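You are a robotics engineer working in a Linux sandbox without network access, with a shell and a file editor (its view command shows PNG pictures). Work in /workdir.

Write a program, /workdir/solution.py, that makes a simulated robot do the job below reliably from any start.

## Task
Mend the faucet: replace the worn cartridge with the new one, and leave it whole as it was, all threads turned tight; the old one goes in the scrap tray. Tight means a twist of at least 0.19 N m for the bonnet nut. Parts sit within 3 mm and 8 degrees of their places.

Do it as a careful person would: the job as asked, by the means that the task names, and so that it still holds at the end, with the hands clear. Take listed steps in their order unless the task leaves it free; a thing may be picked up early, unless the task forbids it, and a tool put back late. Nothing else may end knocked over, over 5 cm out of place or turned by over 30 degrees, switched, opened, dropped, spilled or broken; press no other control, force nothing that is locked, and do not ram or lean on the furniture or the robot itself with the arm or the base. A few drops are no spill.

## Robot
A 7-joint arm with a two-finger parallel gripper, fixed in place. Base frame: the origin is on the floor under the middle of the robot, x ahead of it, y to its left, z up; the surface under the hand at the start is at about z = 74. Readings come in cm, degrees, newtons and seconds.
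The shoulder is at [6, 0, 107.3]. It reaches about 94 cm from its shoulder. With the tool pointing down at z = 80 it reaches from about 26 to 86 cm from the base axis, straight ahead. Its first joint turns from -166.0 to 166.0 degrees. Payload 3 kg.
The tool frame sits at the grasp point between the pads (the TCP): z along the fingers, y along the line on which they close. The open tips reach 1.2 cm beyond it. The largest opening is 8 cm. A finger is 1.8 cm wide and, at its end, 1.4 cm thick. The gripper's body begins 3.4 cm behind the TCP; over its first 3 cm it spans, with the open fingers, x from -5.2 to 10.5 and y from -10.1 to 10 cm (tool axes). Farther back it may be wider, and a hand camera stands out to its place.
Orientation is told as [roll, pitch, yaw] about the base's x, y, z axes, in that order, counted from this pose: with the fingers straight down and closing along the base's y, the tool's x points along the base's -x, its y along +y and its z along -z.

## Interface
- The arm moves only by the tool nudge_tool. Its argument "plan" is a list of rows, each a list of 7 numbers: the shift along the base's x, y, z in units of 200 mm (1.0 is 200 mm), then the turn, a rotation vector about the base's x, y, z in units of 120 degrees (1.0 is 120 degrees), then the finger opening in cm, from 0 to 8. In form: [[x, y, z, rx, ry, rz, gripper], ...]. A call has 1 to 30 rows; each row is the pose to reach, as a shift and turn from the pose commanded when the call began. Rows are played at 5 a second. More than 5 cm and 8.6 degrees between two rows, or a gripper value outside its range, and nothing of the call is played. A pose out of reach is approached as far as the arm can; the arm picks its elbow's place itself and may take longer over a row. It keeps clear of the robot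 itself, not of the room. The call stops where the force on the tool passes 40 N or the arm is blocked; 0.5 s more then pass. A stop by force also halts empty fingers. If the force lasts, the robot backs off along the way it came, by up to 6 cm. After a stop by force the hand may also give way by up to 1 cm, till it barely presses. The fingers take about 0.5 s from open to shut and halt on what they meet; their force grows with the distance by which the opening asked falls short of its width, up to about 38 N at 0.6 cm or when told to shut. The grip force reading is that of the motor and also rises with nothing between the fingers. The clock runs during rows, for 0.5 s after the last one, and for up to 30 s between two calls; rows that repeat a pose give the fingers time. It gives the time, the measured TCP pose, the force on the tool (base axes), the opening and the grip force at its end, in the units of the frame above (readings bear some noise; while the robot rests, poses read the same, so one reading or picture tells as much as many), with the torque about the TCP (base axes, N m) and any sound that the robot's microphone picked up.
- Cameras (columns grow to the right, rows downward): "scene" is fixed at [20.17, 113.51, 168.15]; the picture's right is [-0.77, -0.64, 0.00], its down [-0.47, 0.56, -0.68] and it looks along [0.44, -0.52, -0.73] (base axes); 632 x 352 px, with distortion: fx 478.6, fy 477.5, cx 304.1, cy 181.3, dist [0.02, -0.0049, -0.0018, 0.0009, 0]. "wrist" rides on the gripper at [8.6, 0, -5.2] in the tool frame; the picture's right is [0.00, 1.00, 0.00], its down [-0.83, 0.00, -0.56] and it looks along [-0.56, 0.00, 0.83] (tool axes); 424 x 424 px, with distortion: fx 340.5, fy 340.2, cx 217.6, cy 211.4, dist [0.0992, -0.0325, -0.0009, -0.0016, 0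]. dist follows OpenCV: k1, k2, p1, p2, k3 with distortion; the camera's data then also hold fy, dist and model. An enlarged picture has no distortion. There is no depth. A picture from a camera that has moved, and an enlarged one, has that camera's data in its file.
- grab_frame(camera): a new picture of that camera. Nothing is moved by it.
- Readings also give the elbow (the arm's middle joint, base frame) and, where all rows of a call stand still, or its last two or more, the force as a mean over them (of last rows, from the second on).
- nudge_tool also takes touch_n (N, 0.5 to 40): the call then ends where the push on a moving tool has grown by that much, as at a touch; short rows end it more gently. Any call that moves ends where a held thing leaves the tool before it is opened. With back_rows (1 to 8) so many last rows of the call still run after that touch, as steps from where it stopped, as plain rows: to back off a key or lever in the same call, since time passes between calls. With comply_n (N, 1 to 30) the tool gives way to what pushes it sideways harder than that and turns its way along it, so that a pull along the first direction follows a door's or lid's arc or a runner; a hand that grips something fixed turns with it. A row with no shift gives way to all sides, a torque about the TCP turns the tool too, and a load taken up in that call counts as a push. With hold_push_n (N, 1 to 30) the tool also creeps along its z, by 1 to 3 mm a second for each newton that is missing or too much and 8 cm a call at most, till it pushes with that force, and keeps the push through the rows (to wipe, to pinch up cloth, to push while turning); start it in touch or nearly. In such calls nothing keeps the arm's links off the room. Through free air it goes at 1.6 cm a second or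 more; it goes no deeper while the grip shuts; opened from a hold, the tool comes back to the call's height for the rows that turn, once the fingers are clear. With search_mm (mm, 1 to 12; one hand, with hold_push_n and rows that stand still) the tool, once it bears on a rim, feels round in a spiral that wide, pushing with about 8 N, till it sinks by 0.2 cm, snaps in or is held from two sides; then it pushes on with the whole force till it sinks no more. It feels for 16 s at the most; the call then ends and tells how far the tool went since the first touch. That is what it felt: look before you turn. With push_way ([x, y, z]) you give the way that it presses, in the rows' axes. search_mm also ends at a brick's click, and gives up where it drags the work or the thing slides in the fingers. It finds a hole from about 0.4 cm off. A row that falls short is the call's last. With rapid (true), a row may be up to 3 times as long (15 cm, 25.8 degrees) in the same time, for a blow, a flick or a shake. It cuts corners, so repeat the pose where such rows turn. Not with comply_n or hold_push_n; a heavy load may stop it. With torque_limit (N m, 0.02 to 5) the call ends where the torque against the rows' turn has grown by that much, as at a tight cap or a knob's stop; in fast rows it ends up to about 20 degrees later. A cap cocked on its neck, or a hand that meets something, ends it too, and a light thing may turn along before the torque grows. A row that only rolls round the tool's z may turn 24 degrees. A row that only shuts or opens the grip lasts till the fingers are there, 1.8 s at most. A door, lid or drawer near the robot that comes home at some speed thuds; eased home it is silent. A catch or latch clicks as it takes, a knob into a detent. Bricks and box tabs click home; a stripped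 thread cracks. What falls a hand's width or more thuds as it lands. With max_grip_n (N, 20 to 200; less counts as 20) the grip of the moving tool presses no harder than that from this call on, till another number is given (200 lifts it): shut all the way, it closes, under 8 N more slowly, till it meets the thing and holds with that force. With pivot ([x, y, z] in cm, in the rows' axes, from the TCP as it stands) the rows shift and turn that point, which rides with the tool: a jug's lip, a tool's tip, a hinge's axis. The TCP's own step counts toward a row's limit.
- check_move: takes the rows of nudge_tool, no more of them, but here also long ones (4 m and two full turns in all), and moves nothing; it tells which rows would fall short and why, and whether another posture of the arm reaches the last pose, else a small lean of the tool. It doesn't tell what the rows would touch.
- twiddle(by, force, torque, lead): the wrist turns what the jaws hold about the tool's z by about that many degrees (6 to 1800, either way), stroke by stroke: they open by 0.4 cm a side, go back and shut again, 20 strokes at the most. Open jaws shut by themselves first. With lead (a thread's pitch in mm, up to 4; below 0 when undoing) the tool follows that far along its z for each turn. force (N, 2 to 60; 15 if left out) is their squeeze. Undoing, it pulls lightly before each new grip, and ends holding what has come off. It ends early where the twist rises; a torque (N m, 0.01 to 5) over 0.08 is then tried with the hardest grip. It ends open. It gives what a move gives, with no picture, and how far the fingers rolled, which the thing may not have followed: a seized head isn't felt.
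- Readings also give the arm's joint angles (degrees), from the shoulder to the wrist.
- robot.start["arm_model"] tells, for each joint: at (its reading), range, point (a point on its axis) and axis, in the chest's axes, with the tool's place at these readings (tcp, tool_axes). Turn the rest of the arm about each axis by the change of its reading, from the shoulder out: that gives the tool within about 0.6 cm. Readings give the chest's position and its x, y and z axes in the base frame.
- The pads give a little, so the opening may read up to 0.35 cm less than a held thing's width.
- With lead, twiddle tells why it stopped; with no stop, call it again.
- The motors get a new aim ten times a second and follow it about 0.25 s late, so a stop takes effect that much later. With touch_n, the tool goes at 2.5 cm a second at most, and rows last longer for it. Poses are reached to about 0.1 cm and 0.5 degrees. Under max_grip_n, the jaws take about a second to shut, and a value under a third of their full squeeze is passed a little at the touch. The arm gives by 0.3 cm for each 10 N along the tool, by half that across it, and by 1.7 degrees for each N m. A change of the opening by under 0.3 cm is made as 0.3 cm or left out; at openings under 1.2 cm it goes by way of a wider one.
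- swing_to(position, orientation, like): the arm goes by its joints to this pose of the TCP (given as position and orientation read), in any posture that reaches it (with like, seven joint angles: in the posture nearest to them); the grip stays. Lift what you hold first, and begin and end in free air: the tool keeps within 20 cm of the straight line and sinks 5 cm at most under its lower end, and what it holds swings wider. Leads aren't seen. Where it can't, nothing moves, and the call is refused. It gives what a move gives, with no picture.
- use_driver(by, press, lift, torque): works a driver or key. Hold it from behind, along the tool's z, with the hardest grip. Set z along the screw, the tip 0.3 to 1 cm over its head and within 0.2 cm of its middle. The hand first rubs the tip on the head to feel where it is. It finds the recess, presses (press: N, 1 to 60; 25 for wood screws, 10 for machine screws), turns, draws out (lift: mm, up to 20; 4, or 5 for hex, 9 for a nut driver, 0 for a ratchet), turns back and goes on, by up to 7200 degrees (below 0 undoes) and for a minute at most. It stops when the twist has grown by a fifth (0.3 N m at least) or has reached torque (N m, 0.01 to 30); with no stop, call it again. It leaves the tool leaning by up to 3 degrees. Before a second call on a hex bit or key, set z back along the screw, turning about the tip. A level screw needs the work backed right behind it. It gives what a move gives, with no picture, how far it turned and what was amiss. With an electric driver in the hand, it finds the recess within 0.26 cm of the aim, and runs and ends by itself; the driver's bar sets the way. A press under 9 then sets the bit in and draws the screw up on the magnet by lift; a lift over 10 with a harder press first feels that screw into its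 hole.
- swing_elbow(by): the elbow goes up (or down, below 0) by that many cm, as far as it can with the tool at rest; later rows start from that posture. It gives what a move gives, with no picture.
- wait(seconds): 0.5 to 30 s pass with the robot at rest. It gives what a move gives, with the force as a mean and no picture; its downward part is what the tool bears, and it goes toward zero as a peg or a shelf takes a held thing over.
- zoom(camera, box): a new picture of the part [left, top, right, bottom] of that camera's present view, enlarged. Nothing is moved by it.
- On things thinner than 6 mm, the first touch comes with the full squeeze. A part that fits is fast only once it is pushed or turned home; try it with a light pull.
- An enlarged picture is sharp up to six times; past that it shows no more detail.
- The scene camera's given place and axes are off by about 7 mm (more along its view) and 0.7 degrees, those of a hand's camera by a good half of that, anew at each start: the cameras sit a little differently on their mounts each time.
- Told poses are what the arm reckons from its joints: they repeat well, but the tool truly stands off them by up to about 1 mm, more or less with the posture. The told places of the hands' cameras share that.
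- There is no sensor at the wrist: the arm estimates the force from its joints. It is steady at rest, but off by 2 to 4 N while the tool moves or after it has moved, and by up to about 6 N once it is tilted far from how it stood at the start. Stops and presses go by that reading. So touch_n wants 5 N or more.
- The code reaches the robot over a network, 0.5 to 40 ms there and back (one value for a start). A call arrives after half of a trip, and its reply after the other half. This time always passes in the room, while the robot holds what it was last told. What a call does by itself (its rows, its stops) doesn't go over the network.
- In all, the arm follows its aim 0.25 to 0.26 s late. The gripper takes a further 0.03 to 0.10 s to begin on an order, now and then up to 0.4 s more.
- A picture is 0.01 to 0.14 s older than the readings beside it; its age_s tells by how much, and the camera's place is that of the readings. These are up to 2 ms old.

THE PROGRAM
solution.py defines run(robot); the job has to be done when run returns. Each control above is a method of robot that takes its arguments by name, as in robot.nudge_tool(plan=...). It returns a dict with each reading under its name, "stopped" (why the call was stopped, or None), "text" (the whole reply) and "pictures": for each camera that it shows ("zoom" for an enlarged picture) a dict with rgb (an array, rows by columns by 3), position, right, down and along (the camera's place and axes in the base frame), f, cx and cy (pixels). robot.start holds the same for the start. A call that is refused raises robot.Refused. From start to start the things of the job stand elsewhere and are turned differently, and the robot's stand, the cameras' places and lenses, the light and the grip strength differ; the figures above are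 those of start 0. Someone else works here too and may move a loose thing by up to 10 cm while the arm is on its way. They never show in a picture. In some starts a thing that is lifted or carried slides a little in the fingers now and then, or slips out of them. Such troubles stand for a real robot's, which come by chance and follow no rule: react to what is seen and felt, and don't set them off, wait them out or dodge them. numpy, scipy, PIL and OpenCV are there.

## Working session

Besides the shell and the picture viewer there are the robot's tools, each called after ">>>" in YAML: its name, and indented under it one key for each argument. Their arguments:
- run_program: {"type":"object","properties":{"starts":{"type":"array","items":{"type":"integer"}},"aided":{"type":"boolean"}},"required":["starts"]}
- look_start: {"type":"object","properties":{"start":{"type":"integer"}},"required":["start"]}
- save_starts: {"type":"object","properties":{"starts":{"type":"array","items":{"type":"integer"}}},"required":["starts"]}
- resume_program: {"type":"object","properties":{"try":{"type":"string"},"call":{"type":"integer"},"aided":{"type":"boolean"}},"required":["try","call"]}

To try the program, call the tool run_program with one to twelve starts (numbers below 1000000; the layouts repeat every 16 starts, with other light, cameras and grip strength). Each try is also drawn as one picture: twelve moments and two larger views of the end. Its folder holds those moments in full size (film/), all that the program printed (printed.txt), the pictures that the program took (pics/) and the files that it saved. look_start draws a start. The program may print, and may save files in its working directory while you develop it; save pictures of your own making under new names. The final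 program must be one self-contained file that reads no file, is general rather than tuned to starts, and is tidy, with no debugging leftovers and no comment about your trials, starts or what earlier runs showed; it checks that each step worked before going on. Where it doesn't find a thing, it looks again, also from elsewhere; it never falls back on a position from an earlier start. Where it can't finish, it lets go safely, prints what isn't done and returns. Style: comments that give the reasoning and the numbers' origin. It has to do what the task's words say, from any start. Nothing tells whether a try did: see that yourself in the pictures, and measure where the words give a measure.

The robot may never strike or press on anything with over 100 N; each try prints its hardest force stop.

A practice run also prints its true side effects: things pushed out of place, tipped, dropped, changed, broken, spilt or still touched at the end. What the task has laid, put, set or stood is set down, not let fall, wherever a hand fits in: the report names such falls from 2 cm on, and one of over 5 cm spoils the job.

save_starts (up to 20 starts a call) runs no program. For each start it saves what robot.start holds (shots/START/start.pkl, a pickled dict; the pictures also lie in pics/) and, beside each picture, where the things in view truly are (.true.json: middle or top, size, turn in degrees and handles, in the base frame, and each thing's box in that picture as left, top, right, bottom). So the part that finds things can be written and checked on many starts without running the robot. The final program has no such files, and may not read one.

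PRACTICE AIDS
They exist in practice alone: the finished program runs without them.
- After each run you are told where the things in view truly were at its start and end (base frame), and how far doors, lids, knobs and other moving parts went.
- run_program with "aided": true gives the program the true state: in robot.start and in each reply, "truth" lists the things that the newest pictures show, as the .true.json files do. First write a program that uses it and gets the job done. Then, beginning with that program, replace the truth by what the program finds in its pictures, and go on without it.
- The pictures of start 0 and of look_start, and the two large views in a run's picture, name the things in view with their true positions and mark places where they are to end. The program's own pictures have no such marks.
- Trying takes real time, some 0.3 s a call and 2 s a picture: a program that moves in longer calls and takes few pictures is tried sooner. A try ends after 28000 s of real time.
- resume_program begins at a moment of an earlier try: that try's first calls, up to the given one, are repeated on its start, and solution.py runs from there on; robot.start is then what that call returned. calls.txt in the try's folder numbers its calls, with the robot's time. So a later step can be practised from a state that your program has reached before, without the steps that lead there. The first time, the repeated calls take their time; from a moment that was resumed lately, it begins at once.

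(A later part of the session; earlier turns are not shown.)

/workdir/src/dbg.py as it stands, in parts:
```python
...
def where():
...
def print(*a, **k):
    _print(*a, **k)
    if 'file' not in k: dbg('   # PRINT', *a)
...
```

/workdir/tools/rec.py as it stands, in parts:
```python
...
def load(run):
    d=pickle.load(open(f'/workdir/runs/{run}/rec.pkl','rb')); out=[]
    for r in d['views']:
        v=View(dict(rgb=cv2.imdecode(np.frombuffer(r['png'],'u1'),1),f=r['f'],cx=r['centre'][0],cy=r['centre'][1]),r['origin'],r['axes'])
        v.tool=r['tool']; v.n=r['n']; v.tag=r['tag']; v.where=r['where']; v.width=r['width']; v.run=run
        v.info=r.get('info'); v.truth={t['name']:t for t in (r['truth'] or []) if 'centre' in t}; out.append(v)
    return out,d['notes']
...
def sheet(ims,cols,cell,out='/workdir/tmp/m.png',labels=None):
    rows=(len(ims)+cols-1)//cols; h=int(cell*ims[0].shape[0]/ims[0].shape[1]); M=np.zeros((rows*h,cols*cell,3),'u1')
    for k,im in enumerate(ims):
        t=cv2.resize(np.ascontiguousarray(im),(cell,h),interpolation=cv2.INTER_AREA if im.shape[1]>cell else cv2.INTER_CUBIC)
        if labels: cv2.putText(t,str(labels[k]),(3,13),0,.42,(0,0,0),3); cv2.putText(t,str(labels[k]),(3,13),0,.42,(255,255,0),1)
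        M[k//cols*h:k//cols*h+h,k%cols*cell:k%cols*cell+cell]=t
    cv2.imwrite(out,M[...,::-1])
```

```bash
cd /workdir && sed -n 1,290p src/g_job.py
```

```text
# ------------------------------------------------------------------- the job

SEEN = 0.45           # a part that is there scores 0.55 and more in an enlarged picture
TOUCH = 7.0           # N; the force reading wanders by up to 4 while the arm moves
PLAY = 2.2            # the open fingers are this much wider than the part
ENGAGED = 0.8         # a part that catches on an edge stays 1 or more above its seat
# How far a fit may move a pose: three shifts, three turns.
ON_TABLE = (0.4, 0.4, 0.04, 1, 1, 8)
ON_POST = (0.1, 0.1, 0.4, 3, 3, 8)
ANYHOW = (0.5, 0.5, 0.5, 10, 10, 10)
UNMOVED = (0.06, 0.1, 0.06, 1, 1.5, 3)        # this and the next along the tool's axes
SLID = (0.3, 0.1, 0.3, 2, 8, 8)


def better(plain, other):
    """Of two (pose, score), the plain one unless the other is clearly better."""
    return other if other[1] > plain[1] + 0.03 else plain


class Mender:
    def __init__(self, robot):
        self.robot = robot
        self.arm = Arm(robot)
        self.eye = Eye(robot, self.arm)
        self.bench = None
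        self.held = None      # the part in the fingers
        self.hold = None      # its pose in tool axes

    def survey(self):
        arm = self.arm
        squares = find_faucet(self.robot, arm, self.eye)
        views = []
        for bearing in arm.bearing(squares[0]) + np.array([30, 0, -30, -60]):
            arm.arc(arm.around(bearing, 36, TABLE + 38), hand(bearing), settle=1)
            views.append(self.eye.look())
        self.bench = bench = Bench(arm, squares, views)
        # With the camera over the spout it sees the lever and its mark while the handle is held.
        self.yaw = bench.spout + 180
        for part in (TRAY, NEW):
            hints = [point for view in views for point in self.likely_places(view, part)[:1]]
            bench.poses[part] = self.search(part, min(hints, key=lambda p: norm(p - bench.foot), default=bench.foot))

    # ---- moving

    def body(self):
        """Points on the hand and on what it holds, in tool axes."""
        load = [placed(self.hold, self.held.shape.points[::4])] if self.held else []
        return np.vstack([HAND_BODY, finger_points(max(self.arm.opening, self.arm.width)), *load])

    def check(self, arrived):
        """Ends the step if the load is gone or the arm did not get where it was sent."""
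        arm, bench = self.arm, self.bench
        if self.held and (not arrived or arm.width < self.held.width - 0.5):
            arm.note(self.robot.wait(seconds=1.0))
            if arm.width < 0.4:
                part, self.held = self.held, None
                # Until it is seen again, take it to be where it would be most in the way.
                near_post = norm((arm.p - bench.foot)[:2]) < 8
                bench.poses[part] = (bench.foot + STEM_TOP * UP if near_post else at_height(arm.p, bench.level), UPRIGHT)
                raise Again(f'the {part.name} slipped out of the fingers')
        if not arrived:
            raise Again('the arm was stopped on its way')

    def travel(self, point, axes):
        """Goes to a pose: up, round the base as low as is safe, and down."""
        arm = self.arm
        if norm((point - arm.aim[0])[:2]) < 1.5 and norm(rotation_vector(axes @ arm.aim[1].T)) < 10:
            way = [(at_height(point, max(point[2], arm.aim[0][2])), axes)]
        else:
            way = arm.way_round(point, axes)
            body, ground = self.body(), self.bench.ground()
            heights = np.array([p[2] + self.bench.headroom(p + body @ a.T, ground) for p, a in way])
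            heights = np.max([np.pad(heights, 1, 'edge')[i:i + len(way)] for i in range(3)], 0)
            way = [(at_height(p, z), a) for (p, a), z in zip(way, heights)]
            way[-1] = (at_height(point, max(point[2], heights[-1])), axes)
        arrived = arm.follow(way + [(point, axes)], 3.5, settle=2)
        arm.trust_readings(0.25)
        self.check(arrived)

    def feel_to(self, point, step):
        """Goes straight to a point until something is touched. True if nothing was."""
        arrived = self.arm.line(point, step=step, touch_n=TOUCH)
        self.check(arrived or 'left the tool' not in self.arm.text)
        return arrived

    def rise(self, by):
        self.check(self.arm.line(at_height(self.arm.aim[0], self.arm.p[2] + by), step=1.5))

    def let_go(self):
        """Takes the push off the held part, opens and draws the fingers up past it."""
        arm, part = self.arm, self.held
        self.rise(0.05)
        self.bench.poses[part] = self.load_pose()
        self.held = None
        arm.grip(arm.width + PLAY)
        self.rise(4)

    # ---- looking

    def face(self, point, distance, turned=0):
        """Brings the camera to look at a point from about that far. False if it cannot."""
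        arm = self.arm
        axes = hand(self.yaw + turned)
        places = [self.eye.facing(point, axes, distance) - back * along(arm.bearing(point)) for back in range(0, 14, 2)]
        body, ground = self.body() @ axes.T, self.bench.ground()
        for place in places:
            place[2] += max(self.bench.headroom(place + body, ground), 0)
            if arm.reaches(place, axes):
                if not self.held:
                    arm.opening = OPEN
                self.travel(place, axes)
                return True
        return False

    def zoom(self, point, radius):
        view = self.eye.zoom(point, radius)
        self.bench.see(view)
        return view

    def likely_places(self, view, part):
        bench = self.bench
        table = cv2.dilate(bench.bare.astype(np.uint8), np.ones((13, 13)))
        return [point for point in blobs(view, part, bench.wood, bench.level)
                if bench.lookup(table, point) and 28 < self.arm.radius(point) < 92]

    def look_at(self, part, point):
        """Looks for a part that lies in any way within about 3 of a point. Gives (pose, score)."""
        within = 4.5 if part is HANDLE else 2.7
        view = self.zoom(point + UP * part.shape.radius / 2, min(part.shape.size + 3, 10))
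        levels = [self.bench.level] if part is TRAY else self.bench.supports(point, within)
        options = [option for level in levels for option in resting(part, at_height(point, level), within)]
        flat = recognise(view, part, self.bench.wood, options, ON_TABLE)
        pose, score = better(flat, recognise(view, part, self.bench.wood, [as_option(flat[0])], ANYHOW))
        return (best_spin(view, part.shape, pose, 90) if part is NEW and tilt_of(pose[1]) < 10 else pose), score

    def look_on_post(self, part):
        """Looks for a part anywhere on the faucet's axis, straight or askew. Gives (pose, score)."""
        bench = self.bench
        seat, axes = bench.seat(part)
        above = bench.poses[part][0][2] - seat[2] > ENGAGED
        self.travel(at_height(seat, bench.level + (30 if above else 23.5)), hand(self.yaw))
        view = self.zoom(seat + part.shape.middle + 2 * above * UP, 4.6 + 2 * above)
        column = seat + np.arange(-0.15, STEM_TOP - part.seat + 0.5, 0.15)[:, None] * UP
        turns = spins(15, part.period) if part.period else [UPRIGHT]
        straight = recognise(view, part, bench.wood, [(axes @ t, places) for t in turns
                                                      for places in (column[:8], column[8:])], ON_POST)
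        if straight[1] > SEEN + 0.1:
            return straight
        tilts = [rotation(tilt * along(side)) for tilt in (12, 25, 40) for side in range(0, 360, 45)] + [UPSIDE_DOWN]
        middles = (column[::2, None] + part.shape.middle + grid(0.9, 0.9, 0)).reshape(-1, 3)
        options = [(tilt @ axes @ t, middles - tilt @ part.shape.middle) for tilt in tilts for t in turns[::2]]
        return better(straight, recognise(view, part, bench.wood, options, ANYHOW))

    def search(self, part, near):
        """Looks all over the table for a part, beginning near a point, and from several sides."""
        bench = self.bench
        lookouts = bench.lookouts(near)
        tour = ([(near, 0), (near, 75)] + [(point, 0) for point in lookouts[:6]] + [(near, -75), (near, 150)]
                + [(point, 0) for point in lookouts[6:]] + [(point, 75) for point in lookouts])
        for point, turned in tour:
            if not self.face(point, 28, turned):
                continue
            view = self.eye.look()
            bench.see(view)
            hints = [self.look_at(part, place) for place in self.likely_places(view, part)[:4]]
            for hint, score in sorted(hints, key=lambda entry: -entry[1])[:2]:
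                # What only looks like the part from one side is not in the same place from another.
                middle = placed(hint, part.shape.points.mean(0))
                if score > SEEN - 0.1 and any(self.face(middle, 17 + part.shape.size, turned + by) for by in (-30, 30, 0)):
                    pose, score = self.look_at(part, middle)
                    if score > SEEN and norm(placed(pose, part.shape.points.mean(0)) - middle) < 1.2:
                        return pose
        raise Trouble(f'the {part.name} was not found')

    def locate(self, part):
        """A part's pose now: it is looked for where it should be, then everywhere."""
        bench = self.bench
        last = bench.poses[part]
        point = at_height(placed(last, part.shape.points.mean(0)), bench.level)
        if bench.on_post(last):
            pose, score = self.look_on_post(part)
        else:
            self.face(point + part.shape.middle, 17 + part.shape.size)
            pose, score = self.look_at(part, point)
        if score < SEEN:
            del bench.poses[part]
            pose = self.search(part, point)
        bench.poses[part] = pose
        return pose

    def still_there(self, part, pose):
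        """Looks whether a part on the table is where it was, and gives its pose more exactly."""
        view = self.zoom(placed(pose, part.shape.middle), min(1.2 * part.shape.size + 0.6, 5.5))
        option = [(pose[1], pose[0] + grid(0.6, 0.6, 0))]
        pose, score = better(recognise(view, part, self.bench.wood, option, ON_TABLE),
                             recognise(view, part, self.bench.wood, option, ANYHOW))
        if score < SEEN:
            raise Again(f'the {part.name} is no longer where it was')
        self.bench.poses[part] = pose
        return pose

    def load_pose(self):
        return placed((self.arm.p, self.arm.axes), self.hold[0]), self.arm.axes @ self.hold[1]

    def measure_load(self):
        """Looks how the held part sits in the fingers now, for it may have slid or turned."""
        arm, part, wood = self.arm, self.held, self.bench.wood
        self.check(True)
        view = self.eye.zoom(arm.p + 2 * arm.axes[:, 2], 4.8)
        pose = self.load_pose()
        pads = arm.p + part.depth * arm.axes[:, 2]

        def slid(tilts, shifts):
            turns = [rotation(tilt * arm.axes[:, 1]) for tilt in tilts]
            return recognise(view, part, wood, [(t @ pose[1], pads + t @ (pose[0] - pads) + shifts @ arm.axes.T)
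                                                for t in turns], SLID, arm.axes, tries=4)
        found = better(recognise(view, part, wood, [as_option(pose)], UNMOVED, arm.axes),
                       slid(range(-20, 21, 10), grid(0.9, 0, 1.2)))
        if found[1] < SEEN:
            found = better(found, slid(range(-90, 91, 10), grid(2.1, 0, 3.3) + 1.5 * UP))
        if found[1] > SEEN - 0.1:
            pose = found[0]
            if part is NEW:
                pose = fit([view], part.shape, best_spin(view, part.shape, pose, 45), UNMOVED, arm.axes, 0.05)[0]
            self.hold = (arm.axes.T @ (pose[0] - arm.p), arm.axes.T @ pose[1])

    # ---- taking a part

    def clearances(self, point, axes, opening, boxes, ground):
        """The hand's least gap to known things, and its body's height over the table."""
        body = point + HAND_BODY @ axes.T
        points = np.vstack([body, point + finger_points(opening) @ axes.T])
        return min(box.gap(points).min() for box in boxes), (body[:, 2] - self.bench.lookup(ground, body)).min()

    def choose_grasp(self, part, pose):
        """The hand's pose for taking a part, and the direction from which it comes."""
        arm, bench = self.arm, self.bench
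        stance = int(round(tilt_of(pose[1]) / 90))        # standing, lying, upside down
        pinch = placed(pose, part.pinch[stance] * UP)
        if part is HANDLE:
            # Standing, it is taken across the lever. Otherwise along it, below its root, so that
            # leaning the hand rolls it over.
            yaws = heading(pose[1][:, 0]) + np.array([90, 270] if stance else [180])
        elif stance == 1:
            yaws = heading(pose[1][:, 2]) + np.array([0, 180])
        else:
            yaws = self.yaw + np.arange(0, 360, 15)
        on_post = bench.on_post(pose)
        boxes = bench.boxes([p for p, at in bench.poses.items() if p is part or on_post and bench.on_post(at)])
        ground = bench.ground()
        lowest = placed(pose, part.shape.points)[:, 2].min()
        grasps = []
        for yaw, lean in product(yaws, [0] if on_post else range(-45, 46, 5 if stance else 15)):
            axes = hand(yaw, lean)
            point = pinch - part.depth * axes[:, 2]
            too_low = lowest + 0.15 - (point + finger_points(0) @ axes.T)[:, 2].min()
            point = point + max(too_low, 0) * UP
            way = [point, point - 4 * axes[:, 2], point - 8 * axes[:, 2], point - 8 * axes[:, 2] + 6 * UP]
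            if too_low > 0.45 or not all(arm.reaches(p, axes) for p in way):
                continue
            gap, height = np.min([self.clearances(p, axes, part.width + PLAY, boxes, ground) for p in way], 0)
            # The hand can lean far with its camera up, but little with it down. So a part that has
            # to be stood up is taken with its top toward the camera, and as near the palm as may be.
            top = pose[1][:, 2] @ axes
            swing = np.degrees(np.arctan2(top[0], -top[2]))
            effort = abs(lean) if stance == 0 or part is WORN else max(swing, -1.5 * swing)
            if gap > 0.1 and height > 0.6:
                grasps.append((effort + 0.02 * abs(wrap(yaw - self.yaw)) - 60 * min(gap, 1.5), point, axes))
        if not grasps:
            raise Trouble(f'the hand cannot get at the {part.name}')
        return min(grasps, key=lambda grasp: grasp[0])[1:]

    def pick(self, part, pose):
        arm, bench = self.arm, self.bench
        point, axes = self.choose_grasp(part, pose)
        on_post = bench.on_post(pose)
        # The tips come level with the part's top when the hand is this far back.
        clear = 1.2 + ((point - placed(pose, part.shape.points)) @ axes[:, 2]).max()
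        arm.opening = min(part.width + PLAY, OPEN)
        self.travel(point - (clear + 4.5) * axes[:, 2], axes)
        for back in (clear + 0.7, 0):
            if not on_post:
                seen = self.still_there(part, pose)
                point, pose = point + placed(seen, part.shape.middle) - placed(pose, part.shape.middle), seen
            if not self.feel_to(point - back * axes[:, 2], 0.4):
                raise Again(f'the hand met something over the {part.name}')
        if not on_post:
            pose = self.still_there(part, pose)
```

```bash
cd /workdir && sed -n 290,560p src/g_job.py; cat src/dbg.py; cat mk.sh; cat tools/rec.py
```

```text
            pose = self.still_there(part, pose)
        # Closing centres the part between the pads.
        offset = arm.axes.T @ (pose[0] - arm.p)
        offset[1] -= (placed(pose, part.shape.middle) - arm.p) @ arm.axes[:, 1]
        hold = (offset, arm.axes.T @ pose[1])
        arm.grip(0, max_grip_n=200)
        if abs(arm.width - part.width) > 0.5:
            raise Again(f'the fingers missed the {part.name}')
        if part is NUT and self.is_engaged(part, pose):
            self.unscrew()
        self.held, self.hold = part, hold
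        del bench.poses[part]
        if on_post:
            self.check(arm.line(at_height(arm.aim[0], arm.p[2] + 1.5), step=0.3))
            lowest = placed(self.load_pose(), part.shape.points)[:, 2].min()
            self.rise(max(bench.level + (14.5 if part in (WORN, NEW) else STEM_TOP + 1.5) - lowest, 0))
        else:
            self.check(arm.line(arm.aim[0] - 6 * axes[:, 2], step=1.5))

    # ---- putting a part somewhere

    def hand_for(self, pose):
        """The hand's pose that gives the held part this pose."""
        axes = pose[1] @ self.hold[1].T
        return pose[0] - axes @ self.hold[0], axes

    def choose_placing(self, part, spots):
        """The pose in which the held part is let go: upright if the hand can lean that far,
        else on its side, from where the next grasp can stand it up."""
        arm, bench = self.arm, self.bench
        stances = []
        for lean in range(-70, 31, 5):
            axes = hand(self.yaw, lean) @ self.hold[1]
            if part in (RING, LIMIT) and tilt_of(axes) > 90:      # alike on both sides
                tilt = 180 - tilt_of(axes)
            else:
                tilt = tilt_of(axes)
                axes = righting(axes) @ axes if tilt < 4 else axes
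            aside = abs(tilt - 93) + (0 if part is WORN else 100)
            stances.append((tilt if tilt < part.steady else aside if abs(tilt - 93) < 14 else 200 + abs(lean), axes))
        boxes, ground = bench.boxes(), bench.ground()
        for _, stance in sorted(stances, key=lambda entry: entry[0]):
            for spot, turned in product(spots, (0, 30, -30, 60, -60, 90, 120, 150, 180)):
                axes = turn('z', turned) @ stance
                points = part.shape.points @ axes.T
                pose = spot - at_height(axes @ part.shape.middle, points[:, 2].min()), axes
                point, tool = self.hand_for(pose)
                if ((point + np.vstack([HAND_BODY, finger_points(0) + [0, 0, -0.4]]) @ tool.T)[:, 2].min()
                        < spot[2] + 0.4):
                    break
                if arm.reaches(point, tool) and arm.reaches(point + (CRUISE + 2) * UP, tool):
                    gap, height = self.clearances(point, tool, part.width + PLAY, boxes, ground)
                    if min(gap, height + 0.4, *(box.gap(pose[0] + points).min() for box in boxes)) > 0.7:
                        return pose
        raise Trouble(f'there is no room to put the {part.name}')

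    def set_down(self, part, spots):
        """Lowers the held part until it touches, on the first of the spots that will do."""
        self.measure_load()
        point, axes = self.hand_for(self.choose_placing(part, spots))
        self.travel(point + CRUISE * UP, axes)
        self.measure_load()
        pose = self.choose_placing(part, [min(spots, key=lambda spot: norm(spot - self.load_pose()[0])), *spots])
        point, axes = self.hand_for(pose)
        self.travel(point + 5 * UP, axes)
        if self.feel_to(point + 1.2 * UP, 0.4):
            self.feel_to(point - 1.5 * UP, 0.15)
        if self.arm.p[2] > point[2] + 1:
            self.rise(4)
            raise Again(f'the {part.name} met something on its way down')
        self.let_go()

    def park(self, part):
        self.set_down(part, self.bench.free_spots(8 * along(self.bench.spout) * (part is HANDLE)))

    def scrap(self, part):
        place, axes = self.locate(TRAY)
        spots = place + 0.4 * UP + grid(3, 2, 0, step=1) @ axes.T
        self.set_down(part, spots[np.argsort(norm(spots - place))])

    def seating(self, part):
        """The pose in its seat that the hand can give the held part, or None if it is held amiss."""
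        arm, bench = self.arm, self.bench
        pinch = placed(self.hold, part.pinch[0] * UP) - [0, 0, part.depth]
        if norm(pinch) > 1.0 or self.hold[1][2, 2] > -0.75 or abs(arm.width - part.width) > 0.5:
            return None
        place, axes = bench.seat(part)
        if not part.period:
            axes = hand(self.yaw) @ self.hold[1]
            axes = righting(axes) @ axes
        boxes, ground = bench.boxes([p for p, at in bench.poses.items() if bench.on_post(at)])[2:], bench.ground()
        poses = [(place, t @ axes) for t in spins(part.period or 30)]
        for pose in sorted(poses, key=lambda pose: abs(wrap(yaw_and_tilt(self.hand_for(pose)[1])[0] - self.yaw))):
            point, tool = self.hand_for(pose)
            if (arm.reaches(point, tool) and arm.reaches(point + 10 * UP, tool)
                    and min(self.clearances(point, tool, part.width + PLAY, boxes, ground)) > 0.5):
                return pose
        return None

    def insert(self, part):
        """Lowers the held part into its seat. Where it catches, it is tried a little aside."""
        arm = self.arm
        height = 2.8 if part is NEW else STEM_TOP + 1.5 - part.seat
        # The fits leave about 0.05 of play all round, and the lugs 2 degrees.
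        misses = [(0, 0), (0, 0)] + [(0.1 * along(side), 0) for side in (0, 180, 90, 270)]
        misses += [(0, spin) for spin in (3, -3, 6, -6) if part.period]
        misses += [(0.2 * along(side), 0) for side in range(0, 360, 45)]
        for attempt, (shift, spin) in enumerate([misses[0]] + misses):
            self.measure_load()
            seat = self.seating(part)
            if seat is None:
                return self.park(part) if attempt == 0 else self.withdraw(part)
            point, axes = self.hand_for((seat[0] + shift, turn('z', spin) @ seat[1]))
            self.travel(point + height * UP, axes)
            if attempt > 0:
                self.feel_to(point - 0.4 * UP, 0.18)
                if arm.p[2] - point[2] < ENGAGED:
                    return self.let_go()
                height = arm.p[2] - point[2] + 0.5
                self.rise(0.5)
        self.withdraw(part)

    def withdraw(self, part):
        """Takes a part that does not go in off the faucet again, for a new grasp."""
        self.rise(9)
        self.park(part)

    # ---- nut and dome

    def height_in_seat(self, part, pose):
        return pose[0][2] - self.bench.seat(part)[0][2]

    def is_engaged(self, part, pose):
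        askew = wrap(heading(pose[1][:, 0]) - heading(self.bench.seat(part)[1][:, 0]), part.period) if part.period else 0
        return (self.bench.on_post(pose) and self.height_in_seat(part, pose) < ENGAGED
                and tilt_of(pose[1]) < 7 and abs(askew) < 7)

    def grip_nut(self, wrist, height, force):
        """Takes the nut anew, with the wrist at one end of its range."""
        arm, bench = self.arm, self.bench
        arm.grip(NUT.width + PLAY)
        point = bench.seat(NUT)[0] + (height + NUT.pinch[0] + NUT.depth) * UP
        self.check(arm.arc(point, hand(arm.bearing(point) + wrist)))
        arm.grip(0, max_grip_n=force)

    def unscrew(self):
        """Undoes the nut until a light pull lifts it. The thread rises 0.1 in a 240 degree stroke."""
        arm = self.arm
        for stroke in range(10):
            self.grip_nut(-70, min(0.1 * stroke, 0.5), 200)
            self.check(arm.roll(32, step=4) and arm.roll(208, 0.1))
            height = arm.aim[0][2]
            if arm.line(arm.aim[0] + UP, step=0.1, touch_n=TOUCH):
                return
            arm.line(at_height(arm.aim[0], height))
        raise Trouble('the bonnet nut does not come off')

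    def release_twist(self):
        """Opens the fingers and tells the twist that they held. The torque reading drifts with the
        arm's posture, so only its change at rest counts."""
        holding = self.arm.torque[2]
        self.arm.grip(NUT.width + PLAY)
        return holding - self.arm.torque[2]

    def tighten(self):
        """Runs the nut down with a light grip, which slips at about 0.2 N m, then pulls it tight."""
        arm = self.arm
        for stroke in range(10):
            self.grip_nut(170, max(0.4 - 0.1 * stroke, 0), 20)
            self.check(arm.line(arm.aim[0] - 0.08 * UP) and arm.roll(-240, -0.1))
            if self.release_twist() > 0.12:
                break
        # The twist rises to 0.4 N m, as the nut was found, within 24 degrees.
        for _ in range(4):
            self.grip_nut(60, 0, 200)
            self.check(arm.roll(-30, step=3))
            twist = self.release_twist()
            if twist > 0.27:
                print(f'the bonnet nut holds {twist:.2f} N m')
                return self.rise(5)
        self.rise(5)
        raise Again('the bonnet nut does not get tight')

    def press_dome(self):
        """Presses on the dome's cone with the fingertips until it snaps home, at 25 N at most."""
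        arm, bench = self.arm, self.bench
        arm.opening = 3.6
        self.travel(bench.seat(DOME)[0] + 9.5 * UP, hand(self.yaw))
        self.feel_to(arm.aim[0] - 3 * UP, 0.18)
        for _ in range(10):
            if 'snap' in arm.text or arm.force[2] > 30 or not arm.line(arm.aim[0] - 0.15 * UP, step=0.08):
                break
        self.rise(4)

    # ---- the steps

    def bring(self, part, put, is_there, fasten=None):
        """Handles a part until a look shows that it is where it belongs."""
        for _ in range(12):
            try:
                if not self.held:
                    pose = self.locate(part)
                    if is_there(part, pose):
                        if fasten is None or fasten(part):
                            return
                        pose = self.bench.poses[part]
                    self.pick(part, pose)
                put(part)
            except Again as mishap:
                print(f'{mishap}; trying again')
                self.back_off()
        raise Trouble(f'the {part.name} did not get to its place')

    def back_off(self):
        """Opens empty fingers and draws the hand back from whatever it was near."""
        arm = self.arm
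        if not self.held:
            arm.grip(max(arm.opening, arm.width + PLAY))
        arm.line(arm.p - 4 * arm.axes[:, 2] if not self.held else arm.p + UP, arm.axes, step=1.0)

    def fasten(self, part):
        """Makes an engaged part fast. True if it then sits within the task's 0.3, with a margin."""
        if part is NUT:
            self.tighten()
        elif part is DOME:
            self.press_dome()
        pose = self.locate(part) if part in (NUT, DOME) else self.bench.poses[part]
        return self.is_engaged(part, pose) and self.height_in_seat(part, pose) < 0.25

    def is_off(self, part, pose):
        return not self.bench.on_post(pose)

    def is_scrapped(self, part, pose):
        if not self.is_off(part, pose):
            return False
        self.locate(TRAY)
        return self.bench.in_tray(part, pose)

    def steps(self):
        yield 'find the faucet, the tray and the new cartridge', self.survey
        for part in (HANDLE, DOME, LIMIT, NUT, RING):
            yield f'take off the {part.name}', partial(self.bring, part, self.park, self.is_off)
        yield 'put the worn cartridge in the tray', partial(self.bring, WORN, self.scrap, self.is_scrapped)
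        for part in (NEW, RING, NUT, LIMIT, DOME, HANDLE):
            yield f'fit the {part.name}', partial(self.bring, part, self.insert, self.is_engaged, self.fasten)
        yield 'check the tray', partial(self.bring, WORN, self.scrap, self.is_scrapped)

    def stand_clear(self):
        """Puts down whatever is still held, and lifts the hand away from the work."""
        arm = self.arm
        for _ in range(3):
            with suppress(Again, Trouble, self.robot.Refused):
                if self.held:
                    self.park(self.held)
        with suppress(Again, self.robot.Refused):
            if self.bench:
                bearing = arm.bearing(self.bench.foot)
                self.travel(arm.around(bearing, 42, TABLE + 36), hand(bearing))


def run(robot):
    mender = Mender(robot)
    steps = list(mender.steps())
    try:
        while steps:
            steps[0][1]()
            del steps[0]
        print('the faucet is mended')
    except (Trouble, Again, robot.Refused) as trouble:
        print(f'{trouble}. Not done:', '; '.join(name for name, _ in steps))
    mender.stand_clear()


# ======================= development hooks (not part of the final program)
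import pickle, sys, time, traceback
np.set_printoptions(precision=2, suppress=True, linewidth=170)
LOG = open('log.txt', 'w'); REC = []; TRUTH = {}; NOTES = {}
def dbg(*a):
    print(*a, file=LOG); LOG.flush()
def where():
    names = []
    f = sys._getframe(2)
    while f and len(names) < 7:
        n = f.f_code.co_name
        if n in ('run', 'real_run', '<module>'): break
        if n not in ('play', 'call', 'view', '<lambda>', '<genexpr>', '<listcomp>'): names.append(n)
        f = f.f_back
    return '<'.join(names)
class Spy:
    def __init__(s, robot):
        s._r = robot; s.start = robot.start; s.Refused = robot.Refused; s.n = 0; s.truth(robot.start)
    def truth(s, r):
        for t in r.get('truth', []):
            if 'centre' in t:
                if TRUTH.get(t['name']) != t: dbg('         T', t['name'], t['centre'], 'yaw', t['yaw'], 'tilt', t['tilt'])
                TRUTH[t['name']] = t
    def __getattr__(s, name):
        def call(**kw):
            r = getattr(s._r, name)(**kw); s.n += 1
            o = {k: v for k, v in kw.items() if k != 'plan'}
            if 'position' in r:
                known = ('t:','position:','orientation:','contact_force:','wrist_torque:','grip_width:','grasp_force:','joint angles:','elbow:','chest ','joints allow','stops so far','stopped in row','mean force')
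                ex = [l[:110] for l in r['text'].split('\n') if not l.startswith(known)]
                dbg(s.n, where(), o or '', 't', r['t'], 'p', r['position'], 'o', r['orientation'], 'e', (np.round(np.array(r['position'])-(ARM[0].aim[0]+20*np.array(kw['plan'][-1][:3])),2) if 'plan' in kw else ''), 'F', r['contact_force'], 'Tz', r['wrist_torque'][2], 'w', r['grip_width'], r['grasp_force'], ('STOP ' + r['stopped'][:75]) if r['stopped'] else '', ' | '.join(ex))
            else:
                dbg(s.n, where(), name, o)
            s.truth(r); s.last = r
            return r
        return call
_view = Eye.view
def _rec_view(self, picture):
    v = _view(self, picture); v.n = self.robot.n
    REC.append(dict(n=v.n, tag=NOTES.get('tag', ''), where=where(), png=cv2.imencode('.png', v.rgb)[1].tobytes(), f=v.f, centre=v.centre, origin=v.origin, axes=v.axes, tool=v.tool,
                    width=self.arm.width, truth=self.robot.last.get('truth'), mount=(self.offset, self.axes)))
    return v
Eye.view = _rec_view
ARM = []
_init = Arm.__init__
def _i(self, robot): _init(self, robot); ARM.append(self)
Arm.__init__ = _i
NAME = {'handle': 'faucet handle', 'dome': 'trim dome'}
def _err(part, pose):
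    t = TRUTH.get(NAME.get(part.name, part.name))
    c = placed(pose, part.shape.middle + ([3.6, 0, 0] if part is HANDLE else 0))
    s = 'at %s tilt %.1f yaw %.1f' % (c, tilt_of(pose[1]), heading(pose[1][:, 0]))
    return s if t is None else s + ' err %s tilt %s' % (c - t['centre'], t['tilt'])
def _wrap(name, show):
    f = getattr(Mender, name)
    def g(self, *a):
        if a and isinstance(a[0], Part): NOTES['tag'] = name + ':' + a[0].name
        elif self.held: NOTES['tag'] = name + ':' + self.held.name
        r = f(self, *a); dbg('   #', name, show(self, a, r)); return r
    setattr(Mender, name, g)
def _seen(self, a, r):
    REC[-1]['info'] = (a[0].name, r[0], r[1]); return '%s %.2f %s' % (a[0].name, r[1], _err(a[0], r[0]))
_wrap('look_at', _seen); _wrap('look_on_post', _seen)
_LAST = [0]
_rec = recognise
def recognise(*a, **k):
    r = _rec(*a, **k); _LAST.append(r[1]); return r
_wrap('still_there', lambda s, a, r: _seen(s, a, (r, max(_LAST[-2:]))))
_wrap('measure_load', lambda s, a, r: _seen(s, (s.held,), (s.load_pose(), max(_LAST[-2:]))) + ' pinch %s %.2f/%.2f' % (placed(s.hold, s.held.pinch[0]*UP) - [0, 0, s.held.depth], *_LAST[-2:]))
_wrap('choose_grasp', lambda s, a, r: '%s %s yaw %.0f tilt %s' % (a[0].name, r[0], *yaw_and_tilt(r[1])))
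_wrap('choose_placing', lambda s, a, r: '%s %s tilt %.0f hand yaw %.0f tilt %s' % (a[0].name, r[0], tilt_of(r[1]), *yaw_and_tilt(s.hand_for(r)[1])))
_wrap('release_twist', lambda s, a, r: '%.2f' % r)
def _surveyed(s, a, r):
    NOTES.update(F=s.bench.foot, psi=s.yaw, wood=s.bench.wood); return '%s spout %.1f mount %s' % (s.bench.foot, s.bench.spout, s.eye.offset - s.eye.told[0])
_wrap('survey', _surveyed)
_print = print
def print(*a, **k):
    _print(*a, **k)
    if 'file' not in k: dbg('   # PRINT', *a)
real_run = run
def run(robot):
    spy = Spy(robot); t0 = time.process_time()
    try:
        real_run(spy)
    except Exception:
        traceback.print_exc(file=LOG); print(traceback.format_exc()[-600:])
    finally:
        dbg('cpu', time.process_time() - t0)
        pickle.dump(dict(views=REC, notes=NOTES), open('rec.pkl', 'wb')); LOG.flush()
#!/bin/bash
# mk.sh [extra files]: development build
cd /workdir; ./build.sh src/a_core.py src/b_find.py src/d_parts.py src/e_fit.py src/f_bench.py src/g_job.py "$@"
import pickle,glob,sys
_src=''.join(open('/workdir/src/'+f).read() for f in ('a_core.py','b_find.py'))
import os
for f in ('d_parts.py','e_fit.py','f_bench.py','g_job.py'):
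    if os.path.exists('/workdir/src/'+f): _src+=open('/workdir/src/'+f).read()
exec(_src)
np.set_printoptions(precision=2,suppress=True,linewidth=170)
def load(run):
    d=pickle.load(open(f'/workdir/runs/{run}/rec.pkl','rb')); out=[]
    for r in d['views']:
        v=View(dict(rgb=cv2.imdecode(np.frombuffer(r['png'],'u1'),1),f=r['f'],cx=r['centre'][0],cy=r['centre'][1]),r['origin'],r['axes'])
        v.tool=r['tool']; v.n=r['n']; v.tag=r['tag']; v.where=r['where']; v.width=r['width']; v.run=run
        v.info=r.get('info'); v.truth={t['name']:t for t in (r['truth'] or []) if 'centre' in t}; out.append(v)
    return out,d['notes']
def runs(*pats): return [p.split('/')[-1] for pat in pats for p in sorted(glob.glob('/workdir/runs/'+pat))]
def sheet(ims,cols,cell,out='/workdir/tmp/m.png',labels=None):
    rows=(len(ims)+cols-1)//cols; h=int(cell*ims[0].shape[0]/ims[0].shape[1]); M=np.zeros((rows*h,cols*cell,3),'u1')
    for k,im in enumerate(ims):
        t=cv2.resize(np.ascontiguousarray(im),(cell,h),interpolation=cv2.INTER_AREA if im.shape[1]>cell else cv2.INTER_CUBIC)
        if labels: cv2.putText(t,str(labels[k]),(3,13),0,.42,(0,0,0),3); cv2.putText(t,str(labels[k]),(3,13),0,.42,(255,255,0),1)
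        M[k//cols*h:k//cols*h+h,k%cols*cell:k%cols*cell+cell]=t
    cv2.imwrite(out,M[...,::-1])
```

```bash
cd /workdir && grep '^   #' runs/025_start51/log.txt | cut -c1-170
```

```text
   # look_at scrap tray 0.62 at [80.65 27.04 75.18] tilt 1.0 yaw 135.0 err [ 0.05  0.14 -0.32] tilt 0
   # look_at scrap tray 0.68 at [80.87 27.14 74.7 ] tilt 0.6 yaw 134.9 err [ 0.27  0.24 -0.8 ] tilt 0
   # look_at new cartridge 0.77 at [62.28 30.11 77.98] tilt 0.4 yaw 109.0 err [-0.12  0.01 -0.12] tilt 0
   # look_at new cartridge 0.75 at [62.31 30.08 77.98] tilt 0.0 yaw 106.0 err [-0.09 -0.02 -0.12] tilt 0
   # survey [56.55 49.46 73.91] spout 225.1 mount [ 0.48  0.05 -0.27]
   # look_on_post handle 0.76 at [54.05 46.98 93.09] tilt 2.9 yaw -135.2 err [ 0.05  0.08 -0.11] tilt 3
   # choose_grasp handle [56.6  49.52 93.81] yaw 45 tilt [0. 0. 0.]
   # measure_load handle 0.65 at [54.1  46.95 96.61] tilt 3.0 yaw -134.5 err [ 0.1   0.15 -0.19] tilt 3 pinch [-0.01 -0.03  0.03] 0.65/0.65
   # choose_placing handle [38.01 54.   73.91] tilt 0 hand yaw 45 tilt [ 0.54  3.06 -0.  ]
   # measure_load handle 0.70 at [35.55 51.35 85.29] tilt 0.2 yaw -133.8 err [ 0.05  0.05 -0.11] tilt 1 pinch [ 0.   -0.03  0.03] 0.68/0.70
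   # choose_placing handle [38.01 54.   73.91] tilt 0 hand yaw 45 tilt [ 0.85  3.08 -0.  ]
   # look_at handle 0.55 at [32.74 48.6  75.27] tilt 179.9 yaw 46.5 err [-2.66 -2.7  -0.03] tilt 0
   # look_on_post dome 0.66 at [56.53 49.49 88.57] tilt 0.3 yaw -44.9 err [-0.07 -0.01 -0.13] tilt 0
   # choose_grasp dome [56.54 49.48 90.62] yaw 45 tilt [0. 0. 0.]
   # measure_load dome 0.71 at [56.58 49.41 98.53] tilt 0.4 yaw -44.9 err [-0.02 -0.09 -0.07] tilt 0 pinch [ 0.01 -0.02 -0.  ] 0.71/0.71
   # choose_placing dome [38.01 62.   73.91] tilt 0 hand yaw 45 tilt [-0.26  0.58  0.  ]
   # measure_load dome 0.72 at [38.01 62.01 87.13] tilt 0.4 yaw -45.0 err [ 0.01  0.01 -0.07] tilt 0 pinch [ 0.02 -0.01 -0.01] 0.72/0.72
   # choose_placing dome [38.01 62.   73.91] tilt 0 hand yaw 45 tilt [-0.23  0.79  0.  ]
   # look_at dome 0.69 at [37.98 61.95 77.1 ] tilt 0.2 yaw 0.0 err [-0.02 -0.05 -0.1 ] tilt 0
   # look_on_post limit ring 0.71 at [56.56 49.43 91.29] tilt 0.2 yaw -44.9 err [-0.04  0.03 -0.21] tilt 0
   # choose_grasp limit ring [56.56 49.43 92.29] yaw 45 tilt [0. 0. 0.]
   # measure_load limit ring 0.84 at [56.64 49.45 95.67] tilt 0.4 yaw -44.9 err [ 0.04  0.05 -0.13] tilt 0 pinch [-0.03 -0.01  0.01] 0.84/0.83
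   # choose_placing limit ring [48.01 24.   73.88] tilt 0 hand yaw 45 tilt [ 0.15  0.52 -0.  ]
   # measure_load limit ring 0.84 at [48.04 24.04 84.28] tilt 0.2 yaw -45.2 err [ 0.04  0.04 -0.12] tilt 1 pinch [-0.03 -0.01  0.01] 0.84/0.83
   # choose_placing limit ring [48.01 24.   73.88] tilt 0 hand yaw 45 tilt [0.09 0.77 0.  ]
   # look_at limit ring 0.90 at [48.02 23.98 74.27] tilt 0.1 yaw -0.0 err [-0.08 -0.02 -0.13] tilt 0
   # look_on_post bonnet nut 0.68 at [56.51 49.44 87.86] tilt 0.3 yaw -44.9 err [-0.09 -0.06 -0.14] tilt 0
   # choose_grasp bonnet nut [56.52 49.44 90.51] yaw 45 tilt [0. 0. 0.]
   # measure_load bonnet nut 0.83 at [56.55 49.46 97.69] tilt 0.5 yaw 124.8 err [-0.05 -0.04 -0.11] tilt 0 pinch [-0.   -0.02  0.  ] 0.83/0.83
   # choose_placing bonnet nut [34.01 34.   73.91] tilt 0 hand yaw 45 tilt [-0.31  0.4   0.  ]
   # measure_load bonnet nut 0.86 at [34.   34.01 86.25] tilt 0.2 yaw -44.2 err [-0.    0.01 -0.05] tilt 0 pinch [ 0.01 -0.01  0.  ] 0.86/0.86
   # choose_placing bonnet nut [34.01 34.   73.91] tilt 0 hand yaw 45 tilt [-0.19  0.63 -0.  ]
   # look_at bonnet nut 0.83 at [34.02 33.97 76.28] tilt 0.3 yaw -0.0 err [-0.08 -0.03 -0.12] tilt 0
   # look_on_post pressure ring 0.56 at [56.53 49.42 89.45] tilt 0.4 yaw -44.9 err [-0.07 -0.08 -0.05] tilt 0
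   # choose_grasp pressure ring [56.53 49.42 90.51] yaw 45 tilt [0. 0. 0.]
   # measure_load pressure ring 0.66 at [56.5  49.39 95.61] tilt 0.7 yaw -44.9 err [-0.1  -0.01 -0.09] tilt 0 pinch [-0.01 -0.02  0.04] 0.65/0.66
   # choose_placing pressure ring [56.01 16.   73.88] tilt 0 hand yaw 45 tilt [-0.48 -0.39  0.  ]
   # measure_load pressure ring 0.73 at [56.05 16.03 84.26] tilt 0.1 yaw -44.9 err [-0.05 -0.07 -0.04] tilt 0 pinch [-0.02 -0.02  0.06] 0.73/0.73
   # choose_placing pressure ring [56.01 16.   73.88] tilt 0 hand yaw 45 tilt [-0.21 -0.09 -0.  ]
   # look_at pressure ring 0.91 at [56.01 16.07 74.29] tilt 0.4 yaw -0.0 err [-0.09 -0.03 -0.11] tilt 0
   # look_on_post worn cartridge 0.69 at [56.56 49.42 89.72] tilt 0.5 yaw -43.4 err [-0.04  0.02 -0.08] tilt 0
   # choose_grasp worn cartridge [56.56 49.42 90.69] yaw 45 tilt [0. 0. 0.]
   # look_at scrap tray 0.55 at [80.76 27.08 75.13] tilt 2.6 yaw 135.0 err [ 0.16  0.18 -0.37] tilt 0
   # measure_load worn cartridge 0.74 at [77.31 23.37 90.29] tilt 0.8 yaw -44.0 err [-0.09 -0.03 -0.11] tilt 1 pinch [-0.   -0.01 -0.01] 0.74/0.74
   # choose_placing worn cartridge [80.71 27.04 74.02] tilt 0 hand yaw 45 tilt [-0.76  0.22  0.  ]
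   # measure_load worn cartridge 0.74 at [80.76 27.04 88.06] tilt 0.1 yaw -44.2 err [-0.04  0.04 -0.14] tilt 0 pinch [-0.01 -0.01 -0.  ] 0.74/0.74
   # choose_placing worn cartridge [80.71 27.04 74.02] tilt 0 hand yaw 45 tilt [-0.84  0.23 -0.  ]
   # look_at worn cartridge 0.71 at [80.63 27.1  78.41] tilt 0.2 yaw 135.5 err [-0.07  0.   -0.09] tilt 0
   # look_at scrap tray 0.66 at [80.79 27.09 75.12] tilt 2.6 yaw 134.9 err [ 0.19  0.19 -0.38] tilt 0
   # look_at new cartridge 0.78 at [62.28 30.1  77.98] tilt 0.4 yaw 107.9 err [-0.12  0.   -0.12] tilt 0
   # choose_grasp new cartridge [62.28 30.1  78.95] yaw 45 tilt [0. 0. 0.]
   # still_there new cartridge 0.81 at [62.3  30.09 77.98] tilt 0.5 yaw 107.0 err [-0.1  -0.01 -0.12] tilt 0
   # still_there new cartridge 0.80 at [62.33 30.09 77.97] tilt 0.5 yaw 107.1 err [-0.07 -0.01 -0.13] tilt 0
   # still_there new cartridge 0.80 at [62.36 30.11 77.99] tilt 0.6 yaw 106.5 err [-0.04  0.01 -0.11] tilt 0
   # measure_load new cartridge 0.82 at [62.33 30.04 83.89] tilt 0.5 yaw 106.7 err [ 0.03  0.04 -0.11] tilt 0 pinch [-0.02 -0.02  0.01] 0.82/0.82
   # measure_load new cartridge 0.80 at [56.49 49.43 92.47] tilt 0.3 yaw 134.6 err [-0.01  0.03 -0.13] tilt 1 pinch [-0.03 -0.01  0.01] 0.80/0.80
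   # look_on_post new cartridge 0.76 at [56.57 49.48 89.68] tilt 0.3 yaw -46.2 err [-0.03 -0.02 -0.12] tilt 0
   # look_at pressure ring 0.90 at [56.03 16.05 74.29] tilt 0.3 yaw -0.0 err [-0.07 -0.05 -0.11] tilt 0
   # choose_grasp pressure ring [56.03 16.05 75.35] yaw 45 tilt [0. 0. 0.]
   # still_there pressure ring 0.92 at [56.03 16.04 74.3 ] tilt 0.4 yaw 0.0 err [-0.07 -0.06 -0.1 ] tilt 0
   # still_there pressure ring 0.91 at [56.02 16.02 74.32] tilt 0.5 yaw -0.0 err [-0.08 -0.08 -0.08] tilt 0
   # still_there pressure ring 0.90 at [56.01 16.03 74.32] tilt 0.3 yaw 0.0 err [-0.09 -0.07 -0.08] tilt 0
   # measure_load pressure ring 0.74 at [56.02 16.06 80.32] tilt 0.2 yaw 0.0 err [-0.08 -0.04 -0.08] tilt 0 pinch [-0.02 -0.01 -0.  ] 0.73/0.74
   # measure_load pressure ring 0.66 at [56.56 49.43 95.73] tilt 0.1 yaw 0.0 err [-0.04 -0.07 -0.07] tilt 0 pinch [-0.03 -0.02  0.  ] 0.66/0.66
   # look_on_post pressure ring 0.57 at [56.47 49.48 89.46] tilt 0.9 yaw -44.9 err [-0.13 -0.02 -0.04] tilt 0
   # look_at bonnet nut 0.82 at [34.03 33.98 76.27] tilt 0.3 yaw -0.0 err [-0.07 -0.02 -0.13] tilt 0
   # choose_grasp bonnet nut [34.02 33.97 78.92] yaw 45 tilt [0. 0. 0.]
   # still_there bonnet nut 0.84 at [34.03 33.97 76.28] tilt 0.3 yaw 0.0 err [-0.07 -0.03 -0.12] tilt 0
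   # still_there bonnet nut 0.83 at [34.04 33.97 76.29] tilt 0.4 yaw -0.0 err [-0.06 -0.03 -0.11] tilt 0
   # still_there bonnet nut 0.82 at [34.04 33.95 76.29] tilt 0.4 yaw -0.0 err [-0.06 -0.05 -0.11] tilt 0
   # measure_load bonnet nut 0.87 at [34.04 33.95 82.29] tilt 0.3 yaw -0.5 err [-0.06 -0.05 -0.01] tilt 0 pinch [-0.02 -0.01 -0.  ] 0.87/0.87
   # measure_load bonnet nut 0.86 at [56.55 49.43 97.63] tilt 0.1 yaw -0.5 err [-0.05  0.03 -0.07] tilt 0 pinch [-0.02 -0.01  0.  ] 0.86/0.86
   # look_on_post bonnet nut 0.71 at [56.51 49.46 88.32] tilt 0.5 yaw -44.9 err [-0.09 -0.04 -0.08] tilt 0
   # release_twist 0.04
   # release_twist -0.01
   # release_twist 0.09
   # release_twist 0.04
   # release_twist 0.11
   # release_twist 0.24
   # release_twist 0.20
   # release_twist 0.35
   # PRINT the bonnet nut holds 0.35 N m
   # look_on_post bonnet nut 0.68 at [56.54 49.47 87.88] tilt 0.3 yaw -44.9 err [-0.06 -0.03 -0.12] tilt 0
   # look_at limit ring 0.89 at [48.03 23.98 74.27] tilt 0.1 yaw -0.0 err [-0.07 -0.02 -0.13] tilt 0
   # choose_grasp limit ring [48.03 23.98 75.27] yaw 45 tilt [0. 0. 0.]
   # still_there limit ring 0.90 at [48.05 24.   74.28] tilt 0.2 yaw -0.0 err [-0.05  0.   -0.12] tilt 0
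   # still_there limit ring 0.89 at [48.04 23.99 74.29] tilt 0.4 yaw -0.0 err [-0.06 -0.01 -0.11] tilt 0
   # still_there limit ring 0.89 at [48.05 23.99 74.3 ] tilt 0.6 yaw 0.1 err [-0.05 -0.01 -0.1 ] tilt 0
   # measure_load limit ring 0.85 at [48.03 23.97 80.26] tilt 0.5 yaw -0.0 err [ 0.03 -0.03 -0.14] tilt 0 pinch [-0.01 -0.02  0.03] 0.85/0.84
   # measure_load limit ring 0.82 at [56.54 49.43 95.66] tilt 0.2 yaw -0.0 err [ 0.04  0.03 -0.14] tilt 1 pinch [-0.03 -0.02  0.04] 0.82/0.80
   # look_on_post limit ring 0.73 at [56.53 49.47 91.29] tilt 0.3 yaw -44.9 err [ 0.03  0.07 -0.21] tilt 0
   # look_at dome 0.69 at [37.95 61.99 77.11] tilt 0.2 yaw -0.0 err [-0.05 -0.01 -0.09] tilt 0
   # choose_grasp dome [37.95 61.98 79.16] yaw 45 tilt [0. 0. 0.]
   # still_there dome 0.72 at [38.   61.95 77.09] tilt 0.3 yaw -0.0 err [ 0.   -0.05 -0.11] tilt 0
   # still_there dome 0.70 at [38.   61.95 77.08] tilt 0.2 yaw -0.0 err [ 0.   -0.05 -0.12] tilt 0
   # still_there dome 0.70 at [38.02 61.98 77.09] tilt 0.4 yaw -0.0 err [ 0.02 -0.02 -0.11] tilt 0
   # measure_load dome 0.72 at [38.02 61.92 83.09] tilt 0.7 yaw -0.0 err [ 0.02  0.02 -0.11] tilt 0 pinch [ 0.01 -0.01 -0.02] 0.72/0.72
   # measure_load dome 0.71 at [56.54 49.47 98.51] tilt 0.2 yaw -0.3 err [-0.06 -0.03 -0.09] tilt 1 pinch [ 0.01 -0.02 -0.01] 0.71/0.71
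   # look_on_post dome 0.70 at [56.58 49.48 88.69] tilt 0.3 yaw -44.9 err [-0.02 -0.02 -0.11] tilt 0
   # look_on_post dome 0.66 at [56.53 49.47 88.57] tilt 0.3 yaw -44.9 err [-0.07 -0.03 -0.13] tilt 0
   # look_at handle 0.57 at [35.42 51.31 75.33] tilt 1.2 yaw -134.0 err [0.02 0.01 0.03] tilt 0
   # choose_grasp handle [37.92 53.89 75.8 ] yaw 46 tilt [0. 0. 0.]
   # still_there handle 0.67 at [35.45 51.28 75.29] tilt 1.1 yaw -133.7 err [ 0.05 -0.02 -0.01] tilt 0
   # still_there handle 0.69 at [35.49 51.33 75.23] tilt 0.4 yaw -133.8 err [ 0.09  0.03 -0.07] tilt 0
   # still_there handle 0.74 at [35.54 51.39 75.18] tilt 0.5 yaw -134.0 err [ 0.14  0.09 -0.12] tilt 0
   # measure_load handle 0.66 at [35.47 51.34 81.12] tilt 0.6 yaw -134.3 err [ 0.07  0.14 -0.18] tilt 0 pinch [-0.05 -0.01  0.03] 0.65/0.66
   # measure_load handle 0.66 at [54.   46.86 96.67] tilt 0.2 yaw -134.8 err [ 0.1   0.06 -0.13] tilt 0 pinch [-0.04 -0.01  0.03] 0.66/0.66
   # look_on_post handle 0.74 at [54.07 46.98 93.13] tilt 2.6 yaw -135.2 err [ 0.07  0.08 -0.17] tilt 3
   # look_at worn cartridge 0.70 at [80.65 27.13 78.42] tilt 0.3 yaw 135.8 err [-0.05  0.03 -0.08] tilt 0
   # look_at scrap tray 0.67 at [80.74 27.09 75.13] tilt 2.6 yaw 135.1 err [ 0.14  0.19 -0.37] tilt 0
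   # PRINT the faucet is mended
```

```bash
cd /workdir && cat > tmp/a1.py <<'E'
exec(open('/workdir/tools/rec.py').read())
V,N=load('025_start48')
for v in V: print(v.n,v.tag,v.where[:50], v.info and round(v.info[2],2))
W=[v for v in V if 'survey' in v.where and v.where.startswith('look<survey')]
T=[v for v in V if v.info and v.info[0]=='scrap tray']
ims=[cv2.resize(v.rgb,(330,330)) for v in W+T[:4]+T[9:13]]
sheet(ims,4,330)
E
python3 tmp/a1.py | head -30
```

```text
2  look<find_faucet<survey<g None
4  look<find_faucet<survey<g None
5  zoom<find_faucet<survey<g None
7  zoom<calibrate<find_faucet<survey<g None
9  zoom<calibrate<find_faucet<survey<g None
11  zoom<calibrate<find_faucet<survey<g None
13  zoom<calibrate<find_faucet<survey<g None
15  zoom<calibrate<find_faucet<survey<g None
17  zoom<calibrate<find_faucet<survey<g None
19  zoom<calibrate<find_faucet<survey<g None
22  zoom<calibrate<find_faucet<survey<g None
24  zoom<calibrate<find_faucet<survey<g None
26  zoom<calibrate<find_faucet<survey<g None
28  zoom<calibrate<find_faucet<survey<g None
30  zoom<calibrate<find_faucet<survey<g None
32  zoom<calibrate<find_faucet<survey<g None
35  look<survey<g None
37  look<survey<g None
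39  look<survey<g None
41  look<survey<g None
44  look<search<survey<g None
45 look_at:scrap tray zoom<zoom<look_at<g<search<survey<g 0.68
47 look_at:scrap tray zoom<zoom<look_at<g<search<survey<g 0.41
50 look_at:scrap tray look<search<survey<g None
51 look_at:scrap tray zoom<zoom<look_at<g<search<survey<g 0.48
52 look_at:scrap tray zoom<zoom<look_at<g<search<survey<g 0.03
54 look_at:scrap tray zoom<zoom<look_at<g<search<survey<g 0.67
56 look_at:scrap tray look<search<survey<g None
57 look_at:scrap tray zoom<zoom<look_at<g<search<survey<g 0.67
59 look_at:scrap tray zoom<zoom<look_at<g<search<survey<g 0.38
```

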